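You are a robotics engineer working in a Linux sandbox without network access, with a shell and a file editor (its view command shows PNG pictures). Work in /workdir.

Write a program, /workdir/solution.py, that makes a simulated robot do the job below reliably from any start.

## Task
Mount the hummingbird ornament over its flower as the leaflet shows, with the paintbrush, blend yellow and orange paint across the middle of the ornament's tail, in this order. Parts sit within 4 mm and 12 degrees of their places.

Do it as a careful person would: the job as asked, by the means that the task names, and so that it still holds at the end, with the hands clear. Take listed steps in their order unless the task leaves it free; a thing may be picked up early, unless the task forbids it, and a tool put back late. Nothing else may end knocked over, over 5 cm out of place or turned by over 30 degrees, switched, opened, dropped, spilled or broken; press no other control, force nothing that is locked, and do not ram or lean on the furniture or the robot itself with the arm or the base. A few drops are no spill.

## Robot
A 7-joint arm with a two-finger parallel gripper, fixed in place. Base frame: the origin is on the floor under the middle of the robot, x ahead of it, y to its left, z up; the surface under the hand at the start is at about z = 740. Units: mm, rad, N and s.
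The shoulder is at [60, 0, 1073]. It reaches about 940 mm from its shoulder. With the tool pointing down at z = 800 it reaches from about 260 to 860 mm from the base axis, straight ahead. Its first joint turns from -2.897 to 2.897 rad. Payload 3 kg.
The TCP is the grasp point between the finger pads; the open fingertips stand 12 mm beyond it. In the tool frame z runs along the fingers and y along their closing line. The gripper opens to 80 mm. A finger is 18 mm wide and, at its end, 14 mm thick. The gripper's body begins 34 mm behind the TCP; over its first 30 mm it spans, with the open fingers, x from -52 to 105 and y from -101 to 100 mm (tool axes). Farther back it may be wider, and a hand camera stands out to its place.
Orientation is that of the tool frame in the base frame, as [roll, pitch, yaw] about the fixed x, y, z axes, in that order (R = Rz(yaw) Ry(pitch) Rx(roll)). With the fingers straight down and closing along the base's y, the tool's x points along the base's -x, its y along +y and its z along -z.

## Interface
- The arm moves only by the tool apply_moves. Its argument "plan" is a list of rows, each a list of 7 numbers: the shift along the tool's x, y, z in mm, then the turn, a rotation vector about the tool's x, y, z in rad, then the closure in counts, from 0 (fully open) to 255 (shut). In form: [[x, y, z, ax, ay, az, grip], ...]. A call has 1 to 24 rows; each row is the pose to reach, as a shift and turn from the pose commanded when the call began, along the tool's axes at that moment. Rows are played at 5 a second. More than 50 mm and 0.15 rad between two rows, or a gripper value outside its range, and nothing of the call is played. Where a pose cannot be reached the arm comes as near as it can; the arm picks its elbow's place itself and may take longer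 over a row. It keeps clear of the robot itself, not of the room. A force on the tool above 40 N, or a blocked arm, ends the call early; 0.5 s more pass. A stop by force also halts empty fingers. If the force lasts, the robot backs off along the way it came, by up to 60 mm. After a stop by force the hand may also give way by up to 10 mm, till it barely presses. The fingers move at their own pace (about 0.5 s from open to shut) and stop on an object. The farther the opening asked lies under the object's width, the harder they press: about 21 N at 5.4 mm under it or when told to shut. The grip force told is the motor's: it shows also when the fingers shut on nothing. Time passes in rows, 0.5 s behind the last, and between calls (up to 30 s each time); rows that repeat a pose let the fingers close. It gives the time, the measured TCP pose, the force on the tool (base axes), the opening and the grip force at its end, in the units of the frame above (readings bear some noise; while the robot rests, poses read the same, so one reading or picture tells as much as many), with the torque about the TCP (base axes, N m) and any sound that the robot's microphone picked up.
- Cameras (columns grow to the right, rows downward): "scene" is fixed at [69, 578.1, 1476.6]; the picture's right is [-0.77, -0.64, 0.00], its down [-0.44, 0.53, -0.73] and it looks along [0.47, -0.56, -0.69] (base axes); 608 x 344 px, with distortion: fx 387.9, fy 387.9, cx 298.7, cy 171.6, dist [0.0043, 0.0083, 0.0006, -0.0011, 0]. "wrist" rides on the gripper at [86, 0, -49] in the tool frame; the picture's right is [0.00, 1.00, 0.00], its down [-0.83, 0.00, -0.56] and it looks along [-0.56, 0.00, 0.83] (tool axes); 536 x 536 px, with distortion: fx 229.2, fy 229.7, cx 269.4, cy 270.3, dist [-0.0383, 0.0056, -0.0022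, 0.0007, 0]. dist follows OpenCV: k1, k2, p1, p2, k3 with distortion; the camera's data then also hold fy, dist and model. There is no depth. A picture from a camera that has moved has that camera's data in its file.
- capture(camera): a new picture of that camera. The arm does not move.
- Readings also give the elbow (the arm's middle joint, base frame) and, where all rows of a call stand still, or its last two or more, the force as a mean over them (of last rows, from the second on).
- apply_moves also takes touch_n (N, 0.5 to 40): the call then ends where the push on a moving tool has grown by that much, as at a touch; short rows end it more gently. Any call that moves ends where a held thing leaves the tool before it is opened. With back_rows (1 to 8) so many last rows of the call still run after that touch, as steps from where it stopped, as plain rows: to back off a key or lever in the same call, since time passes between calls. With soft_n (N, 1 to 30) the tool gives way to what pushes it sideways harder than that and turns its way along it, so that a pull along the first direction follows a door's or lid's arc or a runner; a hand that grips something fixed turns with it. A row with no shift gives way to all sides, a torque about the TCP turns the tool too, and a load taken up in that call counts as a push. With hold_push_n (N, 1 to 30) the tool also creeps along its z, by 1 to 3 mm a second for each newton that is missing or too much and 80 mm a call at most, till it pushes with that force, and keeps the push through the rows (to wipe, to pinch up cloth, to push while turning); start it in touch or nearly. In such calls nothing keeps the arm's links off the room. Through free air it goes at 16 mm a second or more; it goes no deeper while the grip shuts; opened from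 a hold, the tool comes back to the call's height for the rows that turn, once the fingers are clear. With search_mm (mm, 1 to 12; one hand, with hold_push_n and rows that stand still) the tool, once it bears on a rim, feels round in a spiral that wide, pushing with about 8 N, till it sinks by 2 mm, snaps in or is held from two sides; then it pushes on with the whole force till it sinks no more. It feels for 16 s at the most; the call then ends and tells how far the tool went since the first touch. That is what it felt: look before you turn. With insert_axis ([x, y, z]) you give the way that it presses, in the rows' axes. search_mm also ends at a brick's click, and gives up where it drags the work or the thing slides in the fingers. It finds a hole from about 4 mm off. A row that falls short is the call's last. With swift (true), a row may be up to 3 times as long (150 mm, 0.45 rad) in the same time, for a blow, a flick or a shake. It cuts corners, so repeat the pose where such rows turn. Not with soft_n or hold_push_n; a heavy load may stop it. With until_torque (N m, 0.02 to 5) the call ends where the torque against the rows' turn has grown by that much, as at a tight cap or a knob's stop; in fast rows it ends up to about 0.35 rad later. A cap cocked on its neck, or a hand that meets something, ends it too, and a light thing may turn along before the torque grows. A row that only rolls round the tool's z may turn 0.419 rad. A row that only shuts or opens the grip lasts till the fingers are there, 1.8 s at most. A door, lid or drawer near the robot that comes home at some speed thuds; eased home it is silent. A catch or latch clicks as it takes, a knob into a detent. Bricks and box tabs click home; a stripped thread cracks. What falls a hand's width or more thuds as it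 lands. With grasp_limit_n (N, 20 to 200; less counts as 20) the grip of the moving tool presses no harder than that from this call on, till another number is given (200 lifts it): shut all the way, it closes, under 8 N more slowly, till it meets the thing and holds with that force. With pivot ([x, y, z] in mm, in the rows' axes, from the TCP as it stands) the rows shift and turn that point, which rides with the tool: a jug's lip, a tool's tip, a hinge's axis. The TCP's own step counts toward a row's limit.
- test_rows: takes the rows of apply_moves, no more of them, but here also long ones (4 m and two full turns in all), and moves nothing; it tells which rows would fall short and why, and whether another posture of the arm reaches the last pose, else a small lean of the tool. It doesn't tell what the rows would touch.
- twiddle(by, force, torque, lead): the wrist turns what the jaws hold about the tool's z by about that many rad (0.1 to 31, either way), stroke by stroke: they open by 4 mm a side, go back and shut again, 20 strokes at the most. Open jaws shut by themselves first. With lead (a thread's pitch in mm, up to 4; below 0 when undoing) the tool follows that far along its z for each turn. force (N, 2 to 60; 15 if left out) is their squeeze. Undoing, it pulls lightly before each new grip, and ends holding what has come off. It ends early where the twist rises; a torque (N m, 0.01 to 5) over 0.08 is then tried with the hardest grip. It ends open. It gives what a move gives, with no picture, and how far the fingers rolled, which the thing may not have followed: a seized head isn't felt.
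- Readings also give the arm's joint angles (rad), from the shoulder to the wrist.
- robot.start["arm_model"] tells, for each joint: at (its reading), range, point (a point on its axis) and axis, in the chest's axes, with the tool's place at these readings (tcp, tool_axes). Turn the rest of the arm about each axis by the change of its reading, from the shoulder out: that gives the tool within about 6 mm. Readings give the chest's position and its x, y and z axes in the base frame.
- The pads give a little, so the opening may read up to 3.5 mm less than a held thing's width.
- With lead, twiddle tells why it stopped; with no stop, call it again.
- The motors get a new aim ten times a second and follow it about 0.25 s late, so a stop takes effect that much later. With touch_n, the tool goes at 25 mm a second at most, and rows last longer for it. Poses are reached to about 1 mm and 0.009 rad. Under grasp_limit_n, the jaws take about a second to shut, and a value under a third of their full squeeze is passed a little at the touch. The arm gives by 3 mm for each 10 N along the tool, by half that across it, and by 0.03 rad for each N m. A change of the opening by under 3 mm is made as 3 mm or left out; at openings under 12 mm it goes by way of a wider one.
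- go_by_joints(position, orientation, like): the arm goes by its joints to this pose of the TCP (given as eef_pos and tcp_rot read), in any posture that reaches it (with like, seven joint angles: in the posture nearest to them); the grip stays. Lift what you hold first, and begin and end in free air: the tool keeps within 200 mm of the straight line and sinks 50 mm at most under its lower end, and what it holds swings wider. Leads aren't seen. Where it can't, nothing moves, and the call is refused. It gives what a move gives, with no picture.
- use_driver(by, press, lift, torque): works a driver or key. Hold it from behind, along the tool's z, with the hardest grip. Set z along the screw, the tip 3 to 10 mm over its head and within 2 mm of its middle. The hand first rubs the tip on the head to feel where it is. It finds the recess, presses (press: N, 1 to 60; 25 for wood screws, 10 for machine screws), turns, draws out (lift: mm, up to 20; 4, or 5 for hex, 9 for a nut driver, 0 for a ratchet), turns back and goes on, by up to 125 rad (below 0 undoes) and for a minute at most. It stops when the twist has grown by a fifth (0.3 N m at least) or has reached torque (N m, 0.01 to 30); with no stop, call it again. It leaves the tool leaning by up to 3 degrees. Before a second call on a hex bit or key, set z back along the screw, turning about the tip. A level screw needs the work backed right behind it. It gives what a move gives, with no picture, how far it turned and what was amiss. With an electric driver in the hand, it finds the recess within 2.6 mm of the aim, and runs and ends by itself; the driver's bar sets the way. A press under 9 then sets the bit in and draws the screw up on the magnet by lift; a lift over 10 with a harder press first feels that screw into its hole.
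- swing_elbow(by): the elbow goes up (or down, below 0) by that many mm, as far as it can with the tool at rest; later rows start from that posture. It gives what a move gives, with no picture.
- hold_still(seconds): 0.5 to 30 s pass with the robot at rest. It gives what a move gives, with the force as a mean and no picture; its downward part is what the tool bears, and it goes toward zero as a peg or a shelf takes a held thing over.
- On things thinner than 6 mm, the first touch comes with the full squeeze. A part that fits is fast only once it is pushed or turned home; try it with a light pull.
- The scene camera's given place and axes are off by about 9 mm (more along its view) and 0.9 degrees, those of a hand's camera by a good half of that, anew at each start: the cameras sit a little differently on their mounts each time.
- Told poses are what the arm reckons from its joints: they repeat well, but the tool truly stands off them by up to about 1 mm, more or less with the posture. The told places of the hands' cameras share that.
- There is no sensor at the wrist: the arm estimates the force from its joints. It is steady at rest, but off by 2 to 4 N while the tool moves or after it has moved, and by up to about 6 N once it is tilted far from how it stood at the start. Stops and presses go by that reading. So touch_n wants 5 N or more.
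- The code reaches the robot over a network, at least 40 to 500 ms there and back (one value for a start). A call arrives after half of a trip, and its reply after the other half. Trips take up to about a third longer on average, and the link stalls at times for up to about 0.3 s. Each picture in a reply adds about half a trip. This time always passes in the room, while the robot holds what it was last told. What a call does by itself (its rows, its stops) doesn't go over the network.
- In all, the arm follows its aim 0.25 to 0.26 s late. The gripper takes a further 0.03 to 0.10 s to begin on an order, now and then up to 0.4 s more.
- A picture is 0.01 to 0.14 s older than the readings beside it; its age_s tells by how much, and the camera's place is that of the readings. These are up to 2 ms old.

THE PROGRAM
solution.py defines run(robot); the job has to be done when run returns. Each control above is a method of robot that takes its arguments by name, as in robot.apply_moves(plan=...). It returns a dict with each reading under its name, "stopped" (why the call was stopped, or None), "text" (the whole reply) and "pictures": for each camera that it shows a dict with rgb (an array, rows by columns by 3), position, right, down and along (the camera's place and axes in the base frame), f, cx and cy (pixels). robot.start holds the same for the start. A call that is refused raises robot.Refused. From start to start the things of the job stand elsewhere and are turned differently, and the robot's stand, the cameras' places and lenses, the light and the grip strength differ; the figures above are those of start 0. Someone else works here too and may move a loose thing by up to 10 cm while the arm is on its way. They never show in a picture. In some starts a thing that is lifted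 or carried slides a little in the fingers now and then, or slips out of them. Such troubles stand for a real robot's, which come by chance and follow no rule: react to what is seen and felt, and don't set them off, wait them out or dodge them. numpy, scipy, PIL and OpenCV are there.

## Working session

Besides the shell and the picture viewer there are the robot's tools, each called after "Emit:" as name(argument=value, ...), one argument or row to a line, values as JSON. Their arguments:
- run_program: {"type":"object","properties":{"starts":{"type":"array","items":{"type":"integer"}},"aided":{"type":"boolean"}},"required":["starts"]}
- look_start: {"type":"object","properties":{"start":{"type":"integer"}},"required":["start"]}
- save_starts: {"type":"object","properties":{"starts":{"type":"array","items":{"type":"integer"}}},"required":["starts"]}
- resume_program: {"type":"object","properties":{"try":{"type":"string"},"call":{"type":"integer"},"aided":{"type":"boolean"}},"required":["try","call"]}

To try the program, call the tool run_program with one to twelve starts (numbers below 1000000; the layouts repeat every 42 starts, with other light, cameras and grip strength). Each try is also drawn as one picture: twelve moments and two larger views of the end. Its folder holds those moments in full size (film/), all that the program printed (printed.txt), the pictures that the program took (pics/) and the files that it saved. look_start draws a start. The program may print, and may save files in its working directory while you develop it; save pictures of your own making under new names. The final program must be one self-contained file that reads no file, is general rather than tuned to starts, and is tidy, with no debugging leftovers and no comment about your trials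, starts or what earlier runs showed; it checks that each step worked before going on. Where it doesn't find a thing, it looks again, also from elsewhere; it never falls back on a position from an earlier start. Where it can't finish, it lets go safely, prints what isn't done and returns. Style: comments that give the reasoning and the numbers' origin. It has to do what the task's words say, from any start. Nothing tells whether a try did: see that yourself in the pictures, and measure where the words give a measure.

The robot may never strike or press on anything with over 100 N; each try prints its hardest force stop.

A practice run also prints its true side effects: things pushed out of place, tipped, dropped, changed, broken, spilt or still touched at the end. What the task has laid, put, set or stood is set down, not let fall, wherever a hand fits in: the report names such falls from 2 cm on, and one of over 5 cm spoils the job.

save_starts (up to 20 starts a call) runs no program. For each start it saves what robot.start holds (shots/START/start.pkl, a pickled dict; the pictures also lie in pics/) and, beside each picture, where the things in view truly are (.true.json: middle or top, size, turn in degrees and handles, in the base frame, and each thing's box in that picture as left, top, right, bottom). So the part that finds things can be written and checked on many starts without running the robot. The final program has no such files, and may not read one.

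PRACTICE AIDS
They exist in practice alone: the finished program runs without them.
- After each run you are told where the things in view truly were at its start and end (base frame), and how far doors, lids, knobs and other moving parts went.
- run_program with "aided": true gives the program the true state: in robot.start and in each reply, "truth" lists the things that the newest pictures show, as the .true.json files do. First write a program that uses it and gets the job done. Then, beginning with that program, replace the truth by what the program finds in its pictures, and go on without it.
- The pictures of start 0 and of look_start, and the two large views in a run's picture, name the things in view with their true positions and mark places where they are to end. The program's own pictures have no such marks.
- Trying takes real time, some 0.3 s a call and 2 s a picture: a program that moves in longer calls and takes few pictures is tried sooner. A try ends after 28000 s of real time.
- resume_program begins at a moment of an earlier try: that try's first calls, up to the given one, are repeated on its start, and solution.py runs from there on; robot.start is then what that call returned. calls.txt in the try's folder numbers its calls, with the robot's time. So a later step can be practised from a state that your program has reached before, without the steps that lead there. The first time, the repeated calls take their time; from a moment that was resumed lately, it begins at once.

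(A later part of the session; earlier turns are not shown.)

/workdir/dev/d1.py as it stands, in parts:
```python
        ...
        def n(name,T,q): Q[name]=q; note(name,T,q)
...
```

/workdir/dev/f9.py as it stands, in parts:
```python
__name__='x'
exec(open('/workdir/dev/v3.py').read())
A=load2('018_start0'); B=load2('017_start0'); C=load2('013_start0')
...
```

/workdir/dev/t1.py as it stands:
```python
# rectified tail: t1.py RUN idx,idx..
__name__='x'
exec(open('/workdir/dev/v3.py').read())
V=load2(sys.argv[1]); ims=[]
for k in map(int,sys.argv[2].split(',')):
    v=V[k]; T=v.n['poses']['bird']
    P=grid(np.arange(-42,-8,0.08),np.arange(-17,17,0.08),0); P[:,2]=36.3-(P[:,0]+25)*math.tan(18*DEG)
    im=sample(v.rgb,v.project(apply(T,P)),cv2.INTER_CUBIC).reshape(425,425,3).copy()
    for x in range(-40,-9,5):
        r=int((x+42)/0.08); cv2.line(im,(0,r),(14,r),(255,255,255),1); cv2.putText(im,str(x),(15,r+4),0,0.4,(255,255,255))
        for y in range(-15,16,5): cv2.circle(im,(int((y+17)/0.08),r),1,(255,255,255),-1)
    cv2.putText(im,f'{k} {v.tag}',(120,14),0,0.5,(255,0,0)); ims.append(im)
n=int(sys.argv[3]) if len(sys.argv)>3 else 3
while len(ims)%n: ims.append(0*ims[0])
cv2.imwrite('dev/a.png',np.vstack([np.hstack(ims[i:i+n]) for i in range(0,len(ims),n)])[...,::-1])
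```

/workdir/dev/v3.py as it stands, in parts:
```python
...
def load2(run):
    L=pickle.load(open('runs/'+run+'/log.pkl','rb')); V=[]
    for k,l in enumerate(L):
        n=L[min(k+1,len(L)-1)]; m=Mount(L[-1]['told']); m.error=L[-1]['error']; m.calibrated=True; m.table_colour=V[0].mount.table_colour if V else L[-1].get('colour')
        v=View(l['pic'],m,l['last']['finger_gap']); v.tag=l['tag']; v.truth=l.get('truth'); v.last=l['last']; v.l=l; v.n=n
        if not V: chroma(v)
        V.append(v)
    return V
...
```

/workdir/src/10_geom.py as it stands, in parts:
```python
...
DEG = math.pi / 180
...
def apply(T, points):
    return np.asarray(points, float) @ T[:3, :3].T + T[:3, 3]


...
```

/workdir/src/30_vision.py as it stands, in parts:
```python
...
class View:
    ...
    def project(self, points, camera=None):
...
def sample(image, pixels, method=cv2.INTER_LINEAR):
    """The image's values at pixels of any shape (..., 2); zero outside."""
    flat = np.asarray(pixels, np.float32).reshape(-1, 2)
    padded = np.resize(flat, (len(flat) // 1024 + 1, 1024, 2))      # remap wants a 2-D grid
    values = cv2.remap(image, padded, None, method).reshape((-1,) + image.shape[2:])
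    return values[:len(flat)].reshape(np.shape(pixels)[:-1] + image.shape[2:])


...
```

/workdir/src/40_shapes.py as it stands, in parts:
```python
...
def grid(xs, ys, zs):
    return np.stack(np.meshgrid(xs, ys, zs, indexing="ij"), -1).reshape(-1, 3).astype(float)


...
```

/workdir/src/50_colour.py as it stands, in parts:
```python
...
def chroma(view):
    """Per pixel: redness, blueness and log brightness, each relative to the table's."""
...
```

```bash
cd /workdir && cat src/60_arm.py src/75_job.py
```

```text
# ---------------------------------------------------------------------------------------------
# The arm
# ---------------------------------------------------------------------------------------------

class Arm:
    """Moves are given as poses in the base frame and sent as rows from the measured pose."""

    def __init__(self, robot):
        self.robot = robot
        self.reading = robot.start
        self.closure = 0
        self.mount_samples = []
        self.mount = Mount(inverse(self.pose) @ told_camera(robot.start["pictures"]["wrist"]))

    @property
    def pose(self):
        return pose(self.reading["eef_pos"], Rotation.from_euler("xyz", self.reading["tcp_rot"]).as_matrix())

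    @property
    def gap(self):
        return float(self.reading["finger_gap"])

    @property
    def force(self):
        return np.array(self.reading["contact_force"], float)

    def play(self, poses, origin=None, **options):
        """Plays the poses, one a row. False if a touch, a force or the arm's reach ended it.

        origin is the present pose where a picture has told it better than the readings do."""
        for first in range(0, len(poses), 24):
            here = inverse(self.pose if origin is None else origin if first == 0 else poses[first - 1])
            rows = [[*map(float, (here @ T)[:3, 3]), *map(float, rotvec(here @ T)), self.closure]
                    for T in poses[first:first + 24]]
            self.reading = self.robot.apply_moves(plan=rows, **options)
            if self.reading["stopped"] or "out of reach" in self.reading["text"]:
                return False
        return True

    def slide(self, goal, step=20.0, origin=None, **options):
        return self.play(line(self.pose if origin is None else origin, goal, step), origin, **options)

    def set_gap(self, gap, **options):
        self.closure = int(round(255 * (1 - min(max(gap, 0), 80) / 80)))
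        self.play([self.pose], **options)

    def wait(self):
        self.reading = self.robot.hold_still(seconds=1.0)

    def go(self, goal, room):
        route = find_route(self.pose, goal, room)
        if route is None:
            raise Setback("no free way for the arm")
        if not self.play(route):
            raise Setback("the arm was stopped on its way")
        self.keep_elbow_up(room)

    def keep_elbow_up(self, room):
        """The arm's own choice of elbow drifts; bring it back to the posture planned with."""
        found = posture(self.pose)
        if found is not None and np.linalg.norm(found[1] - self.reading["elbow"]) > 70 and room(self.pose) > 15:
            try:
                self.reading = self.robot.go_by_joints(
                    position=self.reading["eef_pos"], orientation=self.reading["tcp_rot"],
                    like=found[0].tolist())
            except self.robot.Refused:
                pass

    def look(self):
        picture = self.robot.capture(camera="wrist")["pictures"]["wrist"]
        if not self.mount.calibrated:
            # eef_pos is noisy by some tenths of a mm, so the told mount is averaged.
            self.mount_samples.append(inverse(self.pose) @ told_camera(picture))
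            samples = np.array(self.mount_samples)
            self.mount.told = pose(samples[:, :3, 3].mean(0),
                                   Rotation.from_matrix(samples[:, :3, :3]).mean().as_matrix())
        return View(picture, self.mount, self.gap)

    def aimed_at(self, target, distance, azimuth, tilt):
        """The tool pose whose camera sees the target along a line tilted towards the azimuth."""
        T = turn(azimuth * Z) @ turn((math.acos(self.mount.told[2, 2]) - tilt) * Y) @ DOWN
        T[:3, 3] = np.asarray(target) - apply(T @ self.mount.told, (0, 0, distance))
        return T


# ---------------------------------------------------------------------------------------------
# Looking for things
# ---------------------------------------------------------------------------------------------

class Finder:
    def __init__(self, robot):
        self.arm = Arm(robot)
        self.scene = Scene(robot.start["pictures"]["scene"]["position"])
        self.held = self.grasp = self.grip = None       # grip: the held thing's pose in the tool frame
        self.lost_at = {}

    def room(self):
        points, gap = self.scene.cloud(), self.arm.gap
        load = (SHAPES[self.held], self.grip) if self.held else None
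        return lambda T: clearance(T, gap, points, load)

    def go(self, T):
        self.arm.go(T, self.room())

    def load(self, view):
        return [(SHAPES[self.held], view.tool @ self.grip)] if self.held else []

    def look(self):
        view = self.arm.look()
        if view.mount.calibrated:
            self.scene.watch(view, self.load(view))
        return view

    def look_aside(self, view):
        """Blanks the held thing out of a view that is to be searched for others."""
        for shape, T in self.load(view):
            view.unhidden()[cv2.dilate(view.silhouette(shape.pieces, T), np.ones((9, 9), np.uint8)) > 0] = 0
        return view

    def look_at(self, target, distance=170, tilt=10, side=0):
        """A picture from as near to the given distance and angles (degrees) as the arm gets."""
        outward, options = heading(target - SHOULDER), []
        for a, t, extra in itertools.product(range(-180, 180, 15), range(0, 80, 10), (0, 40, 90, 160)):
            T = self.arm.aimed_at(target, distance + extra, outward + a * DEG, t * DEG)
            options.append((abs(wrap((a - side) * DEG)) + abs(t - tilt) / 40 + extra / 80 + strain(T), T))
        room = self.room()
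        for cost, T in sorted(options, key=lambda option: option[0]):
            if cost < 10 and room(T) > 22 and find_route(self.arm.pose, T, room):
                self.go(T)
                return self.look_aside(self.look())
        raise Setback("no place to look from")

    def overview(self):
        """Pictures of the whole table, taken from high above all things."""
        azimuth = heading(self.arm.pose[:3, 3] - SHOULDER)
        first = apply(shift(SHOULDER[0], 0, TABLE) @ turn(azimuth * Z), 470 * X)
        self.go(self.arm.aimed_at(first, 480, azimuth, 10 * DEG))
        views, visited = [self.look_aside(self.arm.look())], [first]
        while True:
            targets = [target for target in survey_targets(Evidence(views))
                       if np.linalg.norm(visited - target[0], axis=1).min() > 60]
            if not targets:
                return views
            place, azimuth, tilt = min(targets, key=lambda t: np.linalg.norm(t[0] - visited[-1]))
            visited.append(place)
            T = self.arm.aimed_at(place, 420, azimuth, tilt)
            if self.room()(T) > 30:
                self.go(T)
                views.append(self.look_aside(self.arm.look()))

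    def get_bearings(self):
        """Charts the table, calibrates the hand camera on the plinth, and charts it again."""
        scene, views = self.scene, self.overview()
        scene.chart(views)
        for name in ("leaflet", "plinth"):
            if name not in scene.poses:
                raise Setback(f"the {name} is not to be seen")
        scene.add_wall()
        close = [self.look_at(scene.middle("plinth") + 10 * Z, *angles) for angles in [
            (220, 20, -60), (150, 10, -90), (150, 45, 0), (150, 10, 90), (160, 40, 60)]]
        T = scene.poses["plinth"]
        wide = [view for view in views
                if sample(view.unhidden(), view.project(apply(T, PLINTH.corners))).min() > 0.9]
        # From far to near, since the camera's error shifts the nearest pictures most.
        T, _ = calibrate(wide + close[:1], PLINTH, T)
        T, support = calibrate(wide + close, PLINTH, T)
        if support < 0.7:
            self.arm.mount.error = np.eye(4)
            raise Setback("the hand camera could not be calibrated")
        self.arm.mount.calibrated = True
        leaflet = scene.poses["leaflet"]
        scene.chart(views + close)
        scene.poses.setdefault("leaflet", leaflet)
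        scene.note("plinth", T)

    def find(self, name):
        """Gets a thing's pose from close pictures: at its last place, then all over the table."""
        scene, shape = self.scene, SHAPES[name]
        near = scene.middle(name) if name in scene.poses else self.lost_at.pop(name, None)
        for _ in range(3):
            views = []
            for tilt, side in [] if near is None else [(15, 0), (40, 60), (40, -60)]:
                views.append(self.look_at(near, 175, tilt, side))
                T, quality = self.refit(name, views)
                # A leaf on its back looks much like one the right way up, so both are tried.
                if quality < 0.8 or shape is LEAF:
                    T, quality = max((T, quality), scene.seek(name, views, near, 200), key=lambda e: e[1])
                if quality > GOOD:
                    near = apply(T, shape.middle)
                    # Height and tilt have to be triangulated.
                    if len(views) == 3 or (quality > 0.8 and (len(views) == 2 or name in ALWAYS_FLAT)):
                        scene.note(name, T)
                        return
            T, quality = scene.seek(name, self.overview())
            near = apply(T, shape.middle) if quality > GOOD - 0.15 else None
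        raise Setback(f"the {name} is not to be found")

    @staticmethod
    def stands(name, T):
        return name in ALWAYS_FLAT or (name not in ("bird", "brush") and upright(T) and T[2, 3] < TABLE + 7)

    def refit(self, name, views):
        """Refines a known pose; one view cannot tell height and tilt, so it leaves them."""
        T = self.scene.poses.get(name)
        if T is None:
            return None, 0.0
        freedom = FLAT if len(views) == 1 or self.stands(name, T) else FREE
        return settle(Evidence(views, self.scene.known(name)), SHAPES[name], T, freedom, views)


# ---------------------------------------------------------------------------------------------
# Taking and putting down. A use is a function that gives the cost of a grasp for the step that
# follows the taking; inf where that grasp will not do.
# ---------------------------------------------------------------------------------------------

class Handler(Finder):
    def fetch(self, name, use):
        """Takes a thing in a way that suits the use. Where it lies so that no such grasp is to be
        had, it is first put down nearer, or nearer to upright."""
        for _ in range(5):
            self.find(name)
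            options = self.grasp_options(name)
            best, choice = 10, None
            for cost, grasp in options:
                if cost < best and (total := cost + use(grasp)) < best:
                    best, choice = total, grasp
            if choice is not None:
                return self.take(name, choice)
            if options:
                self.move(name, options, use)
            else:
                self.make_room(name)
        raise Setback(f"the {name} cannot be held as it has to be")

    def grasp_options(self, name, *ignored):
        """The grasps that can be had of a thing as it lies, (cost, grasp), the cheapest first."""
        T, shape, points = self.scene.poses[name], SHAPES[name], self.scene.cloud(name, *ignored)
        options = [(grasp.cost + pose_cost(T @ entry(grasp), grasp, points), grasp)
                   for grasp in grasps_of(shape) + skew_grasps_of(shape)]
        return sorted((option for option in options if option[0] < math.inf), key=lambda option: option[0])

    def move(self, name, options, use):
        grasp, T = self.plan_resting(name, options, use)
        self.take(name, grasp)
        self.put_down(T)

    def make_room(self, name):
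        """Moves away another of the loose parts, if that is what keeps the hand from a thing."""
        for other in SEATS:
            if other in self.scene.poses and other not in self.scene.mounted + [name] and self.grasp_options(name, other):
                self.find(other)
                return self.move(other, self.grasp_options(other), lambda grasp: 0.0)
        raise Setback(f"the hand cannot get at the {name}")

    def free_places(self, name, count=3):
        """Clear places on the table where the arm is nimble, the nearest to the plinth first."""
        scene = self.scene
        places = grid(range(-700, 701, 25), range(-700, 701, 25), TABLE)
        radius = np.linalg.norm((places - SHOULDER)[:, :2], axis=1)
        keep = (np.abs(radius - 520) < 140) & scene.on_table(places, 110) & (np.abs(np.arctan2(
            places[:, 1], places[:, 0])) < 110 * DEG)
        places, radius = places[keep], radius[keep]
        room = KDTree(scene.cloud(name)[:, :2]).query(places[:, :2])[0] - SHAPES[name].radius
        costs = (np.linalg.norm(places - scene.poses["plinth"][:3, 3], axis=1) / 5 + np.abs(radius - 520) / 3
                 - np.minimum(room, 110) + 1000 * (room < 20))
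        chosen = []
        for _ in range(count):
            chosen.append(places[costs.argmin()])
            costs[np.linalg.norm(places - chosen[-1], axis=1) < 100] = math.inf
        return chosen

    def plan_resting(self, name, options, use):
        """Picks one of the options (cost, grasp), and a pose on the table to put the thing in.
        Best is one from which it can be taken for the use; else it should end nearer upright."""
        shape, points, places = SHAPES[name], self.scene.cloud(name), self.free_places(name)
        useful = ([grasp for grasp in grasps_of(shape) if grasp.cost < 1 and use(grasp) < 10]
                  or [grasp for grasp in grasps_of(shape) if grasp.cost >= 1 and use(grasp) < 10])
        plans = []
        for stance in stances_of(shape):
            holds = list(itertools.islice((option for option in options
                                           if fits_over_table(stance.pose @ option[1].tool, option[1])), 12))
            if holds:
                onward = [grasp for grasp in useful if fits_over_table(stance.rest @ grasp.tool, grasp)]
                cost = 0.3 * stance.fall + (0 if onward else 16 - 10 * stance.rest[2, 2])
                foreseen = onward[::1 + len(onward) // 12] if stance.fall < 0.1 else []
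                plans.append((cost, stance.pose, holds, foreseen))
        best, choice = math.inf, None
        for least, start, holds, onward in sorted(plans, key=lambda plan: plan[0]):
            for place, yaw in itertools.product(places, YAWS[::3]):
                if least + holds[0][0] + 0.8 >= best:
                    break
                T = shift(*place[:2]) @ yaw @ start
                cost, grasp = min(((least + cost + pose_cost(T @ grasp.tool, grasp, points), grasp)
                                   for cost, grasp in holds), key=lambda option: option[0])
                if onward and cost < best:
                    cost += min([5] + [pose_cost(T @ other.tool, other, points) for other in onward])
                if cost < best:
                    best, choice = cost, (grasp, T)
        if choice is None:
            raise Setback(f"no way to move the {name}")
        return choice

    def take(self, name, grasp):
        arm, scene = self.arm, self.scene
        planned = scene.poses[name]
        arm.set_gap(grasp.opening)
        self.go(planned @ entry(grasp) @ shift(z=-APPROACH))
        view = self.look()
        T, quality = self.refit(name, [view])
        distance, angle = difference(T, planned)
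        if quality < GOOD - 0.1 or distance > 8 or angle > 12 * DEG:
            raise Setback(f"the {name} is not where it was")
        scene.note(name, T)
        goal = scene.poses[name] @ entry(grasp)
        way = line(view.tool, goal @ shift(z=-30), 8) + line(goal @ shift(z=-30), goal, 3)
        arm.play(way, view.tool, touch_n=8)
        if difference(arm.pose, goal)[0] > 3:
            arm.slide(arm.pose @ shift(z=-30))
            raise Setback(f"the fingers met something on their way to the {name}")
        # Closing centres the part between the pads and lines it up with them; the rest of the
        # arm's error stays in the grip.
        error = inverse(goal) @ arm.look().tool
        arm.set_gap(0, grasp_limit_n=GRIP_FORCE)
        self.grip = inverse(grasp.tool @ shift(error[0, 3], 0, error[2, 3]) @ turn(rotvec(error)[1] * Y))
        self.held, self.grasp = name, grasp
        del scene.poses[name]
        if not max(grasp.width - 5, EMPTY) < arm.gap < grasp.width + 3.5:
            self.let_go()
            raise Setback(f"the fingers did not close on the {name}")
        self.lift(20)

    def lift(self, guided):
        """Straight up: slowly over the length that a seat may guide it, then till it is clear."""
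        start, room = self.arm.pose, self.room()
        top = next((h for h in range(int(guided) + 20, 100, 10) if room(shift(z=h) @ start) > 10), guided + 20)
        slow_end = shift(z=guided) @ start
        if not self.arm.play(line(start, slow_end, 3) + line(slow_end, shift(z=top) @ start, 8)):
            raise Setback(f"the {self.held} did not come up")

    def check_grip(self, view, height=None):
        """Sees how the held thing sits in the fingers now."""
        if self.arm.gap < EMPTY:
            raise Setback(f"the {self.held} has slipped out")
        kind = HeldBrush if self.held == "brush" else HeldPart
        grip, quality = kind(view, SHAPES[self.held], self.grip, self.scene.known()).fit(height)
        if quality < 0.45:
            raise Regrip(f"the {self.held} is not as it should be in the fingers")
        self.grip = grip

    def put_down(self, T):
        """Lowers the held thing into a pose till it touches, and lets go."""
        arm = self.arm
        self.go(shift(z=30) @ T @ inverse(self.grip))
        view = self.look()
        try:
            self.check_grip(view)
        except Regrip:
            pass        # however it sits, the touch ends the way down
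        goal = T @ inverse(self.grip)
        if height_of(HAND_BOXES, goal) < 2:
            goal = shift(z=-30) @ view.tool
        # The way ends 3 mm low, or where the fingertips would meet the table.
        low = shift(z=-min(3.0, height_of(finger_boxes(self.grasp.opening), goal) - 0.5)) @ goal
        over = shift(z=12) @ low
        arm.play(line(view.tool, over, 4) + line(over, low, 1), view.tool, touch_n=5.5)
        self.let_go()

    def lay_aside(self, use):
        name = self.held
        self.put_down(self.plan_resting(name, [(0.0, self.present_grasp())], use)[1])

    def present_grasp(self):
        return self.grasp._replace(tool=inverse(self.grip))

    def let_go(self):
        """Opens the fingers and draws the hand back along them."""
        arm = self.arm
        self.scene.note(self.held, arm.pose @ self.grip)
        self.held = None
        arm.set_gap(self.grasp.opening)
        start = arm.pose
        arm.play(line(start, start @ shift(z=-20), 4) + line(start @ shift(z=-20), start @ shift(z=-APPROACH), 9),
                 touch_n=12)

    def take_stock(self):
        """After a setback: if the fingers are empty, the thing lies somewhere below them."""
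        self.arm.wait()
        if self.held and self.arm.gap < EMPTY:
            self.lost_at[self.held] = np.r_[(self.arm.pose @ self.grip)[:2, 3], TABLE]
            self.held = None
        if self.room()(self.arm.pose) < 10:
            self.arm.slide(shift(z=25) @ self.arm.pose, 4, touch_n=10)
```

```bash
cd /workdir && cat src/80_mount.py src/72_grasps.py
```

```text
# ---------------------------------------------------------------------------------------------
# Mounting the parts
# ---------------------------------------------------------------------------------------------

HOVER = 12.0        # from this high the camera sees under the part to the mouth of its seat
# The seats have 1 mm of play, so tries 0.8 mm apart leave no gap. The tries reach farther along
# the camera's view, where a picture tells least.
TRIES = sorted(grid(np.arange(-3, 4) * 0.8, np.arange(-2, 3) * 0.8, 0), key=lambda p: math.hypot(p[0], 1.4 * p[1]))


class Assembler(Handler):
    def seat_pose(self, name, height=0.0):
        """Where a part belongs, or so much farther up its holder. The holder's measured pose
        gives the place, the plinth the turn."""
        seat = SEATS[name]
        T = self.scene.poses[seat.holder] @ shift(z=height) @ seat.place
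        return T if seat.holder == "plinth" else pose(T[:3, 3], (self.seat_pose(seat.holder) @ seat.place)[:3, :3])

    def tool_at(self, name, way, height):
        return self.seat_pose(name, height) @ way @ inverse(self.grip)

    def height_over_seat(self, name, way):
        return (self.arm.pose @ self.grip @ inverse(way))[2, 3] - self.seat_pose(name)[2, 3]

    def ways_in(self, name, grasp, points, margin=2.0):
        """How a part can be mounted with a grasp, the cheapest first: (cost, turn, height of the
        release). The palm may meet the stem before a leaf is down; the leaf then slides the rest."""
        ways, seat = [], SEATS[name]
        for way in seat.turns:
            T = self.seat_pose(name) @ way @ grasp.tool
            if T[2, 2] > 0.1 or clearance(shift(z=seat.travel + HOVER + 10) @ T, grasp.width, points) < margin + 2:
                ways.append((math.inf, way, 0))
                continue
            ways.append(min(((pose_cost(shift(z=early) @ T, grasp, points, margin) + 0.05 * early, way, early)
                             for early in ((0, 3, 6, 9, 12) if SHAPES[name] is LEAF else (0,))),
                            key=lambda option: option[0]))
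        if name == "flower":
            # Its eight petals do not tell how its square socket lies, so two turns are needed.
            pairs = [[a, b] for a, b in zip(ways, ways[1:] + ways[:1])]
            return sorted(min(pairs, key=lambda pair: pair[0][0] + pair[1][0]), key=lambda option: -option[0])
        return [min(ways, key=lambda option: option[0])]

    def mounting_use(self, name):
        points, costs = self.scene.cloud(name), {}

        def use(grasp):
            key = grasp.tool.tobytes()
            if key not in costs:
                costs[key] = self.ways_in(name, grasp, points)[0][0] if grasp.cost < MOVING_ONLY else math.inf
            return costs[key]

        return use

    def sight(self, name, views, T, spread, starts):
        """Fits a thing near a pose; returns its pose and the share of its outline that is seen.

        Parallel edges are easily taken for each other, so the fit is begun from several sides:
        from the pose itself, and from each of the starts (changes of it) both ways."""
        hiding = self.scene.known(name) + self.load(views[-1])
        fits = [fit(views, SHAPES[name], T, spread, T, hiding, (4, 3, 2, 2), start)
                for start in [np.zeros(6), *starts, *np.negative(starts)]]
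        return max([(fits[0][0], fits[0][1] + 0.04)] + fits[1:], key=lambda option: option[1])

    def sight_plinth(self, view):
        T, support = self.sight("plinth", [view], self.scene.poses["plinth"], (2, 2, 0, 0, 0, 0.03), 4 * np.eye(6)[:2])
        if support > 0.6:
            self.scene.note("plinth", T)
        return support > 0.6

    def sight_holder(self, name, view):
        """Updates plinth and holder from the picture that also shows the held part, so that the
        camera's remaining error is the same for both. False if the holder's top is not seen."""
        scene, holder = self.scene, SEATS[name].holder
        if not self.sight_plinth(view):
            self.find("plinth")
            raise Setback("the plinth was not where it had been")
        if holder == "plinth":
            return True
        whole = in_sight(view, apply(scene.poses[holder], SHAPES[holder].marks[-1]), self.load(view)).all()
        if whole:
            # Post and stem have 1 mm of play in holes 16 mm deep, so they may lean by 3.5 degrees.
            T, support = self.sight(holder, [view], self.seat_pose(holder), (0.5, 0.5, 0, 0.03, 0.03, 0.05),
                                    0.04 * np.eye(6)[3:5])
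        else:
            T, support = self.sight(holder, [view], scene.poses[holder], (0.3, 0.3, 0, 0.008, 0.008, 0.02), [])
        if support > 0.6:
            scene.poses[holder] = T
        return whole and support > 0.6

    def approach(self, name, way):
        """Stops high up and to one side, where the held part cannot hide its holder."""
        high, room = self.tool_at(name, way, SEATS[name].travel + 45), self.room()
        aside = unit(np.cross(Z, apply(high, self.arm.mount.told[:3, 3]) - high[:3, 3]))
        self.go(max((pose(side * aside) @ high for side in (35, -35)), key=lambda T: min(room(T), 30) - strain(T)))
        view = self.look()
        self.check_grip(view)
        if not self.sight_holder(name, view):
            self.confirm(SEATS[name].holder)
        self.go(self.tool_at(name, way, SEATS[name].travel + HOVER + 5))

    def align(self, name, way):
        """Brings the held part over the mouth of its seat; returns the tool's pose."""
        for _ in range(5):
            view = self.look()
            self.check_grip(view)
            self.sight_holder(name, view)
            goal = self.tool_at(name, way, SEATS[name].travel + HOVER)
            distance, angle = difference(view.tool @ self.grip, goal @ self.grip)
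            if distance < 1.2 and angle < 1.5 * DEG:
                return view.tool
            if min(map(self.room(), line(view.tool, goal, 8))) < 2:
                raise Regrip(f"the {name} has turned too far in the fingers")
            self.arm.slide(goal, 4, view.tool)
        raise Setback(f"the {name} could not be lined up")

    def try_mouth(self, name, way, offset, origin):
        """Lowers the part through the mouth of its seat. If it meets the rim, it comes back up
        and the height of that touch is returned."""
        arm, travel = self.arm, SEATS[name].travel
        over, inside = (pose(offset) @ self.tool_at(name, way, travel + h) for h in (3, -8))
        # At 0.8 mm a row, the arm's lag adds only some 3 N to a touch.
        arm.play(line(origin, over, 2.5, 0.06) + line(over, inside, 0.8), origin, touch_n=6)
        if arm.gap < EMPTY:
            raise Setback(f"the {name} has slipped out")
        height = self.height_over_seat(name, way) - travel
        if height < -6.5:       # more than a picture misjudges the height by
            return None
        arm.slide(shift(z=3 - min(height, 0)) @ arm.pose, 1.5)
        return height

    def enter(self, name, ways):
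        """Finds the seat's mouth by eye, and where that misses, by feel; returns the way that fits."""
        arm, travel = self.arm, SEATS[name].travel
        self.approach(name, ways[0][1])
        for offsets in (TRIES[:1], TRIES[:5], TRIES[5:13]):
            for _, way, early in ways:
                origin = self.align(name, way)
                for offset in offsets:
                    sight = turn(heading(apply(origin, arm.mount.told[:3, 3]) - origin[:3, 3]) * Z)
                    touch = self.try_mouth(name, way, apply(sight, offset), origin)
                    if touch is None:
                        return way, early
                    view = arm.look()
                    origin = view.tool
                    # The touch tells how far from the camera the part is, which no picture does.
                    felt = (arm.pose @ self.grip)[2, 3] - touch if abs(touch) < 4.5 else None
                    self.check_grip(view, felt if len(offsets) == 1 else None)
                arm.slide(shift(z=HOVER - 3) @ arm.pose, 4)
        raise Regrip(f"the {name} does not find its seat")

    def push_home(self, name, way, early):
        """Down along the holder, which now guides the part: till it bears, or to the release height."""
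        for force in (7, 12):
            left = self.height_over_seat(name, way)
            if left > early + 2.5:
                down = self.seat_pose(name, early or -4)[:3, 3] - self.seat_pose(name, left)[:3, 3]
                self.arm.slide(pose(down) @ self.arm.pose, 1.5, touch_n=force)
        engaged = SEATS[name].travel - self.height_over_seat(name, way)
        if engaged < min(9.0, 0.65 * SEATS[name].travel):
            self.lift(engaged + 5)      # let go here, it might topple
            raise Setback(f"the {name} does not go down into its seat")

    def confirm(self, name):
        """Looks whether a part sits in its seat. If not, it and what rests on it count as loose."""
        scene, views, T, support = self.scene, [], None, 0.0
        for side in (None, 70, -70, 0, 120):
            view = (self.look() if side is None else
                    self.look_at(apply(self.seat_pose(name), SHAPES[name].middle), 150, 50, side))
            if not self.sight_plinth(view):
                if side is not None:
                    self.find("plinth")     # someone may have moved it
                    views = []
                continue
            views.append(view)
            T, support = self.sight(name, views, self.seat_pose(name), (1, 1, 3, 0.05, 0.05, 0.1), 2 * np.eye(6)[:3])
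            distance, angle = difference(T, self.seat_pose(name))
            # The task's 4 mm and 12 degrees, less what one picture, or several, may be off.
            if support > 0.6 and distance < 2.5 + 0.3 * len(views) and angle < (8 + 0.7 * len(views)) * DEG:
                scene.poses[name] = self.seat_pose(name)
                scene.mounted += [name] * (name not in scene.mounted)
                return
        scene.poses[name] = T if support > 0.6 else self.seat_pose(name)
        scene.mounted = [part for part in scene.mounted if name not in (part, SEATS[part].holder)]
        raise Setback(f"the {name} does not sit in its place")

    def take_off(self, name):
        options = self.grasp_options(name)
        self.scene.mounted.remove(name)
        self.move(name, options, self.mounting_use(name))

    def mount(self, name):
        if self.held not in (None, name):
            self.lay_aside(self.mounting_use(self.held))
        order = list(SEATS)
        if self.held is None:
            # If it has come off again, the later parts are in the hand's way.
            for later in order[:order.index(name):-1]:
                if later in self.scene.mounted:
                    self.take_off(later)
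            self.fetch(name, self.mounting_use(name))
        try:
            ways = self.ways_in(name, self.present_grasp(), self.scene.cloud(), 0.3)
            if ways[0][0] == math.inf:
                raise Regrip(f"the {name} cannot be mounted as it is held")
            way, early = self.enter(name, ways)
        except Regrip:
            self.lay_aside(self.mounting_use(name))
            raise
        self.push_home(name, way, early)
        self.let_go()
        self.confirm(name)


# ---------------------------------------------------------------------------------------------
# How each part may be held, and where it goes
# ---------------------------------------------------------------------------------------------

# tool: the tool's pose in the part's frame, once the fingers are shut.
Grasp = collections.namedtuple("Grasp", "tool width opening cost skew", defaults=[0.0])
MOVING_ONLY = 3.0   # grasps of this cost are not firm enough for mounting
APPROACH = 45.0     # the hand comes in, and leaves, along its fingers over this length
EMPTY = 1.2         # the opening reads less than this on nothing; a wing is 3 mm thick
GRIP_FORCE = 25.0   # more than the jaws give; asking for a limit makes them close gently


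def entry(grasp):
    """The tool's pose in the part's frame before the fingers shut."""
    return grasp.tool @ shift(z=3) @ turn(grasp.skew * X) @ shift(z=-3)


def grasps_at(shape, centre, closing, width, cost=0.0, depths=(0, 4), depth_cost=0.04):
    """All ways to pinch a shape at one spot: from all round the closing line, with the camera
    on either side, and with the spot some depths out from the TCP towards the fingertips."""
    found = []
    opening = max(width + 12, 18)
    fingers = finger_boxes(opening) + finger_boxes(width + 6)
    start = np.cross(closing, X if abs(unit(closing)[0]) < 0.7 else Y)
    for side, roll, depth in itertools.product((1, -1), range(0, 360, 10), depths):
        tool = frame(centre, start, side * np.asarray(closing)) @ turn(roll * DEG * Y) @ shift(z=-depth)
        points = apply(inverse(tool), shape.cloud)
        if (box_distance(HAND_BOXES, points) > 3 and box_distance(fingers, points) > 0.5
                and all(box_distance(fingers[:4], points + back * Z) > 1 for back in (12, 24, 36))):
            found.append(Grasp(tool, width, opening, cost + depth_cost * (depth - depths[0])))
    return found


def bird_grasps():
    """Best is a wing near its root, where it is broad and a push on the peg has little lever.
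    Head, tail and peg serve to move it, where it lies so that no wing can be had."""
    def normal(plate):
        return np.linalg.svd(plate - plate.mean(0))[2][2]

    tail = np.array(TAIL)[:, :3]
    found = (grasps_at(BIRD, (20, 0, 31), Y, 19, MOVING_ONLY, (3, 6))
             + grasps_at(BIRD, tail.mean(0), normal(tail), 3, MOVING_ONLY, (2, 7))
             + grasps_at(BIRD, tail.mean(0), Y, 21, MOVING_ONLY + 0.5, (2, 7))
             + [g for d in (X, Y) for g in grasps_at(BIRD, 7 * Z, d, 5, MOVING_ONLY, (4, 8))])
    for wing, out in itertools.product(np.array([RIGHT_WING, LEFT_WING])[..., :3], (0.35, 0.55)):
        spot = (1 - out) * wing[[1, 6]].mean(0) + out * wing[[3, 4, 5]].mean(0)
        found += grasps_at(BIRD, spot, normal(wing), 3, (out - 0.35) / 2, (0, 4, 9))
    return found


def brush_grasps():
    """For painting it is held near its middle, with the bristles in the camera's view. Only the
    handle's line of contact with the pads keeps it from pivoting, so that should be long."""
    found, along = [], np.linspace(-15, 15, 61)[:, None] * X
    for x, lean, depth, side in itertools.product((10, 22, -2, -14, 34, 46, -30, -46, -62, -76),
                                                  (0, 10, 20, 30, -15, -30), range(3, 13), (math.pi, 0)):
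        tool = shift(x) @ turn((math.pi - lean * DEG) * Y) @ turn(side * Z) @ shift(z=-depth)
        contact = apply(inverse(tool), along + x * X)
        length = 0.5 * np.sum((np.abs(contact[:, 0]) < 9) & (contact[:, 2] < 11))
        firm = side and lean >= 0 and -14 <= x <= 22
        if length > 8 and (firm or (depth in (4, 7, 9, 10) and lean % 15 == 0)):
            width = np.interp(x, (-89, 10, 52), (5, 10, 8.4))
            cost = abs(x - 10) / 80 + (19 - length) / 20 + 0.04 * depth
            found += [Grasp(turn(roll * DEG * X) @ tool, width, width + 9, cost + abs(roll) / 25 + MOVING_ONLY * (not firm))
                      for roll in (0, -12, 12)]
    return found


@functools.cache
def grasps_of(shape):
    """Post and stem are held as low as leaves their top in the camera's view. The greater depths
    are for parts that lie on the table. The widths are the openings read when holding each part."""
    level = [np.array([math.cos(a), math.sin(a), 0]) for a in np.arange(8) * math.pi / 8]
    if shape is POST:
        return [g for d in (X, Y) for z, cost in [(68, 0), (78, 0.2)]
                for g in grasps_at(shape, z * Z, d, 14, cost, (0, 7, 10, 13))]
    if shape is STEM:
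        return [g for d in (X, Y) for z, cost in [(46, 0), (56, 0.2), (22, 0), (12, 0.2)]
                for g in grasps_at(shape, z * Z, d, 8, cost, (0, 9.5, 13, 17))]
    if shape is LEAF:
        # Along the leaf, one finger stands over the blade, which then cannot droop. A leaf on its
        # edge is taken by the faces with the hole.
        return (grasps_at(shape, 8 * Z, Y, 16, 0.1, (5.5, 7.5, 9.5, 12), 0.15)
                + grasps_at(shape, 9 * Z, X, 16, 0, (8, 9.5, 11), 0.15)
                + grasps_at(shape, 5 * Z, Y, 16, MOVING_ONLY, (7, 10, 13))
                + grasps_at(shape, 6.5 * Z, Z, 13, MOVING_ONLY, (7, 10, 13)))
    if shape is FLOWER:
        return ([g for d in level[1::2] for g in grasps_at(shape, 27 * Z, d, 42, 0, (0, 3, 6))]
                + [g for d in level for g in grasps_at(shape, 6 * Z, d, 20, 0.5, (6, 9))])
    return bird_grasps() if shape is BIRD else brush_grasps()


@functools.cache
def skew_grasps_of(shape):
    """Grasps on wing or tail that come in askew; the closing fingers turn the bird straight."""
    found = []
    for grasp, angle in itertools.product(grasps_of(shape), (-24, -12, 12, 24)):
        if grasp.width == 3:
            skewed = grasp._replace(opening=24, cost=MOVING_ONLY + grasp.cost + abs(angle) / 20, skew=angle * DEG)
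            points = apply(inverse(entry(skewed)), shape.cloud)
            if all(box_distance(HAND_BOXES + finger_boxes(24), points + back * Z) > 1 for back in (0, 15, 30)):
                found.append(skewed)
    return found


def fits_over_table(T, grasp):
    return T[2, 2] < 0.1 and height_of(HAND_BOXES, T) > 4 and height_of(finger_boxes(grasp.opening), T) > 0.7


def pose_cost(T, grasp, points, margin=2.0):
    """The cost of gripping or letting go at this tool pose; inf if the hand cannot."""
    if not fits_over_table(T, grasp) or posture(shift(z=60) @ T) is None:
        return math.inf
    least, worst = math.inf, 0.0
    for back in (0, 15, 30, APPROACH):
        there = T @ shift(z=-back)
        room = clearance(there, grasp.opening, points, table_under_fingers=False)
        if room < margin + 2 * (back == APPROACH):
            return math.inf
        least, worst = min(least, room), max(worst, strain(there))
    return worst + 0.5 * angle_between(T[:3, 2], -Z) ** 2 + 0.06 * max(0.0, 7 - least)


# holder: what it goes into or onto. place: its seat in the holder's frame, as the leaflet shows.
# travel: how far it slides from the first contact to the seat. turns: what leaves it the same.
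Seat = collections.namedtuple("Seat", "holder place travel turns")
HOLE_DEPTH, FLOWER_SOCKET, POST_SOCKET = 16.0, 12.0, 17.5
QUARTERS = [turn(k * 90 * DEG * Z) for k in range(4)]
END_OVER_END = shift(z=STEM_LENGTH) @ turn(math.pi * X)
SEATS = {
    "post": Seat("plinth", shift(*POST_HOLE, PLINTH_TOP - HOLE_DEPTH), HOLE_DEPTH, QUARTERS),
    "stem": Seat("plinth", shift(*STEM_HOLE, PLINTH_TOP - HOLE_DEPTH), HOLE_DEPTH,
                 QUARTERS + [T @ END_OVER_END for T in QUARTERS]),
    "lower leaf": Seat("stem", shift(z=HOLE_DEPTH), STEM_LENGTH - HOLE_DEPTH, [np.eye(4)]),
    "upper leaf": Seat("stem", shift(z=HOLE_DEPTH + LEAF_HEIGHT) @ turn(-90 * DEG * Z),
                       STEM_LENGTH - HOLE_DEPTH - LEAF_HEIGHT, [np.eye(4)]),
    "flower": Seat("stem", shift(z=STEM_LENGTH - FLOWER_SOCKET), FLOWER_SOCKET,
                   [turn(k * 45 * DEG * Z) for k in range(8)]),
    "bird": Seat("post", shift(z=POST_LENGTH - POST_SOCKET), POST_SOCKET, [np.eye(4)]),
}
```

```bash
cd /workdir && grep -v "^    #" runs/021_start0/printed.txt | cut -c1-170 | tail -60; grep -n "TAIL" src/40_shapes.py
```

```text
PAINT yellow # 0
    sight bird p0 0.94 [0.11, -0.17, -0.24] [-0.4, -0.6, -0.8] truth d[-0.3, 0.1, 0.1] yaw-92.0 tilt0 z[816.0, 882.0]
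    sight bird p2 0.75 [-0.1, -0.19, 0.22] [-0.5, -0.9, -0.7] truth d[-0.3, 0.4, 0.6] yaw-92.0 tilt0 z[816.0, 882.0]
found dish p4 [589.0, -167.0, 744.0] tilt 0 truth d[0.7, 0.7, -0.5] yaw4.0 tilt0 z[740.0, 749.0]
found brush p6 [610.0, -209.0, 753.0] tilt 0 truth d[-0.4, 1.0, 0.3] yaw-146.0 tilt2 z[747.0, 760.0]
  take brush #13 at [10.0, 0.0, 10.0] z [0.0, 0.0, -1.0] y [0.0, -1.0, 0.0]
  hover #22 brush dir in face [0.85, 0.02, -0.53] strain 0.2
    grip p9 q0.75 [-0.2, -0.1] 0.5 truth d[-0.2, 1.0, 0.6] yaw1.0 tilt31 z[756.0, 857.0] 
    grip p10 q0.76 [-0.3, -0.2] 1.5 truth d[-0.1, 0.6, 0.4] yaw0.0 tilt30 z[757.0, 856.0] 
  hover #28 brush dir in face [0.86, 0.03, -0.51] strain 0.0
    grip p11 q0.89 [-0.8, 0.2] 0.5 truth d[0.2, 0.4, -0.2] yaw-91.0 tilt48 z[865.0, 1004.0] 
    tints [1.2000000476837158, 1.2000000476837158, 1.399999976158142, 1.399999976158142, 1.0, 1.399999976158142, 1.2999999523162842] coats [0.0, 0.0, 0.0, 0.0, 0.0, 0.0, 
    grip p12 q0.89 [-0.6, -0.4] 2.4 truth d[-0.4, 0.5, 0.3] yaw-90.0 tilt45 z[867.0, 1001.0] 
    tints [5.400000095367432, 5.900000095367432, 4.300000190734863, 3.0, 3.4000000953674316, 2.200000047683716, 2.0] coats [0.0, 0.0, 0.0, 0.0, 0.0, 0.0, 0.0]
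  hover #42 brush dir in face [0.85, 0.02, -0.53] strain 0.2
    grip p13 q0.73 [-0.1, 0.1] -0.1 truth d[-0.4, 0.6, 0.6] yaw0.0 tilt32 z[754.0, 857.0] 
    grip p14 q0.71 [-1.8, 0.9] 1.9 truth d[-0.6, 0.6, 0.1] yaw0.0 tilt30 z[758.0, 856.0] 
  hover #48 brush dir in face [0.86, 0.03, -0.51] strain 0.1
    grip p15 q0.91 [-4.2, 0.4] 0.4 truth d[-0.1, 1.3, -0.3] yaw-91.0 tilt48 z[867.0, 1006.0] 
    tints [4.900000095367432, 5.199999809265137, 3.4000000953674316, 3.0, 2.799999952316284, 2.299999952316284, 1.7999999523162842] coats [4.2, 4.7, 3.0, 1.6, 2.3, 0.8, 0
    grip p16 q0.86 [-0.4, -0.3] 1.2 truth d[-0.3, 0.9, 0.3] yaw-90.0 tilt46 z[865.0, 1002.0] 
    tints [4.099999904632568, 4.699999809265137, 3.700000047683716, 3.5, 2.5999999046325684, 2.9000000953674316, 2.200000047683716] coats [4.2, 4.7, 3.0, 1.6, 2.3, 0.8, 0
PAINT orange # 54
  hover #56 brush dir in face [0.85, 0.02, -0.53] strain 0.1
    grip p17 q0.67 [-0.8, 0.2] 0.3 truth d[0.3, 0.6, 1.0] yaw0.0 tilt32 z[755.0, 858.0] 
    grip p18 q0.66 [-0.5, -0.3] 0.9 truth d[-0.0, 0.2, 0.4] yaw0.0 tilt30 z[756.0, 855.0] 
  hover #62 brush dir in face [0.16, 0.77, -0.62] strain 0.0
    grip p19 q0.87 [-0.7, 0.5] 0.7 truth d[-0.5, 0.9, 0.1] yaw0.0 tilt39 z[865.0, 986.0] 
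    tints [7.0, 6.900000095367432, 7.0, 7.0, 7.400000095367432, 6.800000190734863, 7.5] coats [0.0, 0.0, 0.0, 0.0, 0.0, 0.0, 0.0]
    grip p20 q0.79 [-0.6, -0.2] 1.8 truth d[-0.5, 0.5, -0.0] yaw-1.0 tilt38 z[867.0, 985.0] 
    tints [10.0, 9.0, 10.5, 9.100000381469727, 10.800000190734863, 7.599999904632568, 10.800000190734863] coats [0.0, 0.0, 0.0, 0.0, 0.0, 0.0, 0.0]
  hover #76 brush dir in face [-0.79, -0.31, -0.53] strain 0.4
    grip p21 q0.59 [0.1, -0.0] 0.2 truth d[-0.2, 1.0, 0.3] yaw-160.0 tilt32 z[755.0, 857.0] 
    grip p22 q0.57 [-0.2, 0.0] 0.7 truth d[0.2, 1.3, -0.0] yaw-160.0 tilt32 z[756.0, 858.0] 
  hover #83 brush dir in face [0.03, 0.75, -0.66] strain 0.0
    grip p23 q0.76 [-0.0, 0.0] -0.1 truth d[-0.4, 0.6, 0.6] yaw10.0 tilt40 z[864.0, 987.0] 
    tints [9.0, 8.100000381469727, 9.800000190734863, 8.800000190734863, 10.399999618530273, 7.300000190734863, 10.699999809265137] coats [3.0, 2.1, 3.5, 2.1, 3.4, 0.7, 3
    grip p24 q0.72 [-0.3, -0.5] 1.0 truth d[0.0, 0.1, 0.3] yaw10.0 tilt39 z[866.0, 985.0] 
    tints [9.399999618530273, 8.800000190734863, 10.0, 8.899999618530273, 10.699999809265137, 7.800000190734863, 10.699999809265137] coats [3.0, 2.1, 3.5, 2.1, 3.4, 0.7, 
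  PUT DOWN brush #88 [609.73, -208.91, 753.26] [-0.6, -0.2, -146.4]
    grip p25 q0.71 [0.0, 0.0] 0.0 truth d[-0.4, 1.1, 0.3] yaw-146.0 tilt1 z[777.0, 789.0] 
found brush p27 [610.0, -210.0, 753.0] tilt 1 truth d[-0.0, 0.2, 0.4] yaw-146.0 tilt3 z[747.0, 760.0]
    sight flower p28 0.87 [-0.09, -0.2, 0.35] [-0.5, -0.3, -3.8] truth d[0.4, 0.2, 0.2] yaw-8.0 tilt0 z[800.0, 830.0]
    sight bird p29 0.90 [0.04, 0.11, -0.22] [-0.1, 0.7, -0.2] truth d[-0.5, -0.5, -0.1] yaw-92.0 tilt0 z[816.0, 883.0]
TAILPIC 30
True
pictures 32 real 1267 robot 928.7
137:TAIL = [(-16.7, 6.5, 32.0, 1.5), (-13.3, -6.6, 31.8, 0.8), (-23.3, 10.0, 34.2, 1.2),
145:     balls(*RIGHT_WING), balls(*LEFT_WING), balls(*TAIL),
147:    [("thing", np.vstack([WING_POINTS, np.array(TAIL)[:, :3] * (1, 0.7, 1), grid(0, 0, [3, 7, 11, 19]),
```

```bash
cd /workdir && sed -n 128,152p src/40_shapes.py; python3 dev/t1.py 021_start0 11,12,16,20,24,30 3
```

```text
     ("yellow", square(0, 0, 2, 2, 24), 0.1)], spacing=4)

# The bird flies along +x; its origin is the lower end of its peg.
RIGHT_WING = [(9.1, -6.7, 33.5, 1.2), (14.0, -14.6, 41.6, 1.3), (15.7, -19.5, 45.4, 1.3),
              (20.1, -43.9, 66.1, 0.6), (3.3, -37.4, 61.3, 1.0), (-3.6, -31.8, 56.1, 1.2),
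              (-8.7, -15.7, 41.7, 1.0), (-5.0, -5.7, 33.2, 1.0)]
LEFT_WING = [(8.5, 8.2, 33.3, 1.8), (14.5, 17.1, 41.2, 1.2), (16.4, 22.1, 44.1, 1.0),
             (18.3, 47.1, 59.3, 1.0), (2.8, 41.8, 56.7, 0.6), (-4.1, 35.1, 52.2, 1.1),
             (-9.3, 17.4, 39.9, 0.8), (-6.3, 7.2, 33.8, 0.8)]
TAIL = [(-16.7, 6.5, 32.0, 1.5), (-13.3, -6.6, 31.8, 0.8), (-23.3, 10.0, 34.2, 1.2),
        (-25.7, -10.2, 35.5, 0.6), (-34.9, 2.4, 38.9, 0.8), (-31.0, -5.0, 36.8, 0.8)]
WING_POINTS = np.vstack([0.8 * np.array(wing)[:, :3] + 0.2 * np.mean(wing, 0)[:3]
                         for wing in (RIGHT_WING, LEFT_WING)])
BIRD = Shape(
    [balls((1.1, 0.1, 26.9, 11.9), (14.7, -0.1, 29.6, 9.4), (-11.5, 0.8, 30.5, 6.7)),
     balls((19.8, 0.2, 31.3, 9.4), (12.3, -0.2, 28.8, 9.4), (36.5, -3.5, 30.0, 0.9)),
     balls((33.2, -0.7, 29.2, 0.9), (56.6, -13.0, 27.6, 0.7)),
     balls(*RIGHT_WING), balls(*LEFT_WING), balls(*TAIL),
     balls((-31.8, 1.8, 37.2, 2.5), (-37.5, 2.4, 39.2, 1.3)), box(2.4, 2.4, 0, 18)], [],
    [("thing", np.vstack([WING_POINTS, np.array(TAIL)[:, :3] * (1, 0.7, 1), grid(0, 0, [3, 7, 11, 19]),
                          grid([-8, 4, 14], [-5, 5], [25, 33]), [(17, -41, 63.5), (16, 44, 57.5)]]), 1.0),
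     ("dark", np.array([(22, 0, 33), (26, 0, 31), (31, -1, 30), (6, -34, 58), (0, -28, 53), (12, -38, 61),
                        (5, 37, 53), (-1, 30, 48), (11, 41, 56)], float), 0.4),
     ("warm", np.array([(-22, -4, 34), (-22, 5, 34), (-28, 0, 36), (-33, 2, 38), (0, 0, 4), (0, 0, 9)], float), 0.3)],
    spacing=4)
```

View /workdir/dev/a.png

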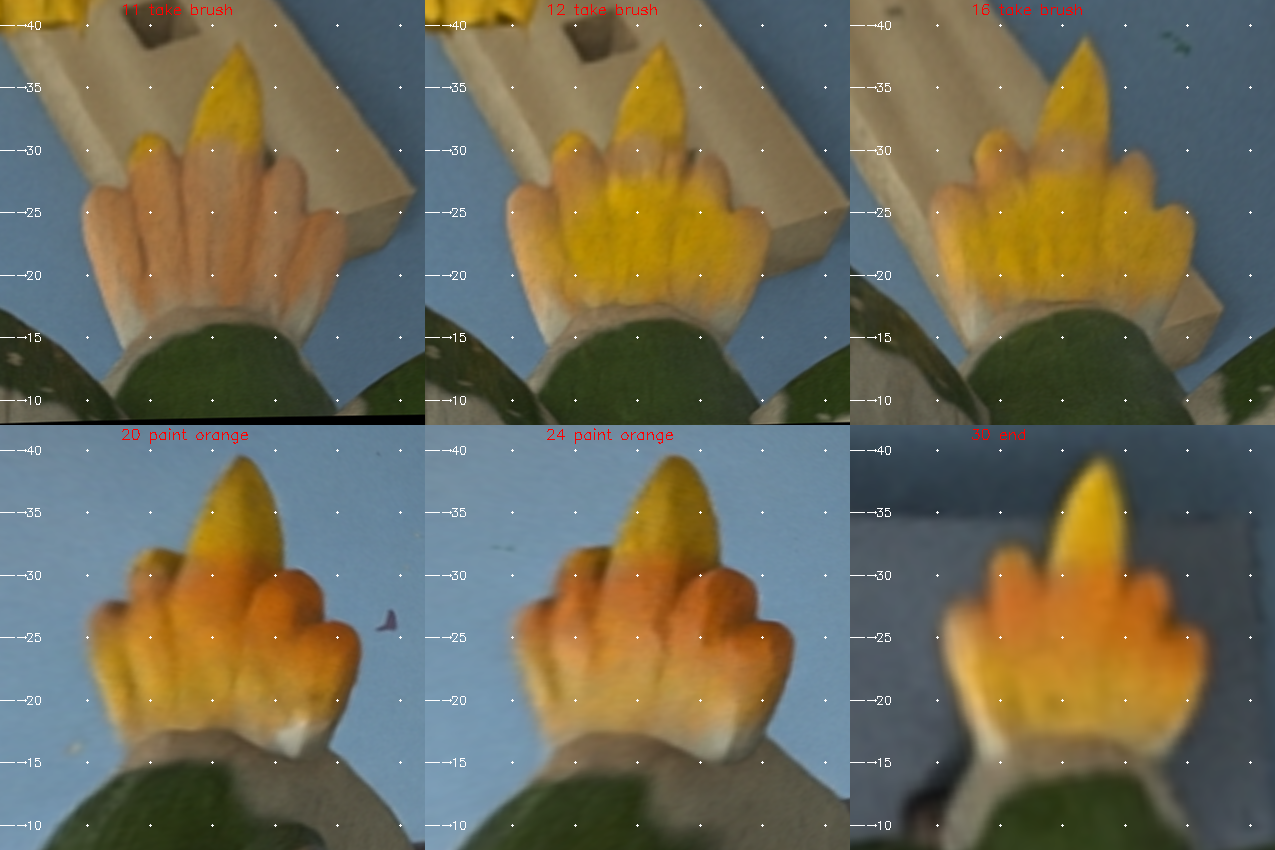

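```bash
cd /workdir && cat > dev/t2.py <<'EOF'
# change maps: t2.py RUN a:b,a:b
__name__='x'
exec(open('/workdir/dev/v3.py').read())
V=load2(sys.argv[1]); rows=[]
def rect(v,T):
    P=grid(np.arange(-42,-8,0.1),np.arange(-17,17,0.1),0); P[:,2]=36.3-(P[:,0]+25)*math.tan(18*DEG)
    px=v.project(apply(T,P)); c=chroma(v)
    return sample(v.rgb,px,cv2.INTER_CUBIC).reshape(340,340,3).copy(),[sample(np.float32(k),px).reshape(340,340) for k in c[:2]]
def mark(im,t):
    for x in range(-40,-9,5):
        r=int((x+42)/0.1); cv2.putText(im,str(x),(0,r+4),0,0.4,(255,255,255))
        for y in range(-15,16,5): cv2.circle(im,(int((y+17)/0.1),r),1,(255,255,255),-1)
    cv2.putText(im,t,(120,14),0,0.5,(255,0,0)); return im
for p in sys.argv[2].split(','):
    a,b=map(int,p.split(':')); T=V[b].n['poses']['bird']
    ia,ca=rect(V[a],T); ib,cb=rect(V[b],T)
    def m(d): return cv2.applyColorMap(np.uint8(np.clip(d/6*255+64,0,255)),cv2.COLORMAP_JET)[...,::-1].copy()
    rows.append(np.hstack([mark(ia,str(a)),mark(ib,str(b)),mark(m(-2*(cb[1]-ca[1])),'yellow gain'),mark(m(14*(cb[0]-ca[0])),'orange gain')]))
cv2.imwrite('dev/a.png',np.vstack(rows)[...,::-1])
EOF
python3 dev/t2.py 021_start0 11:12,19:20,23:24; grep -n "def chroma" -A14 src/50_colour.py
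```

```text
9:def chroma(view):
10-    """Per pixel: redness, blueness and log brightness, each relative to the table's."""
11-    if "chroma" not in view.maps:
12-        red, green, blue = np.moveaxis(np.log(np.maximum(view.image, 0) + 6), 2, 0)
13-        colour = np.dstack([red - green, blue - green, green])
14-        if view.mount.table_colour is None:
15-            # The first picture looks straight at the table, which fills most of its middle.
16-            view.mount.table_colour = np.median(colour[100:320, 130:400], axis=(0, 1))
17-        reference = view.mount.table_colour
18-        table = (np.linalg.norm((colour - reference)[..., :2], axis=2) < 0.08) & (view.unhidden() > 0)
19-        if table.sum() > 5000:
20-            reference = np.median(colour[table], axis=0)
21-        view.maps["chroma"] = (colour - reference).astype(np.float32)
22-    return np.moveaxis(view.maps["chroma"], 2, 0)
23-
```

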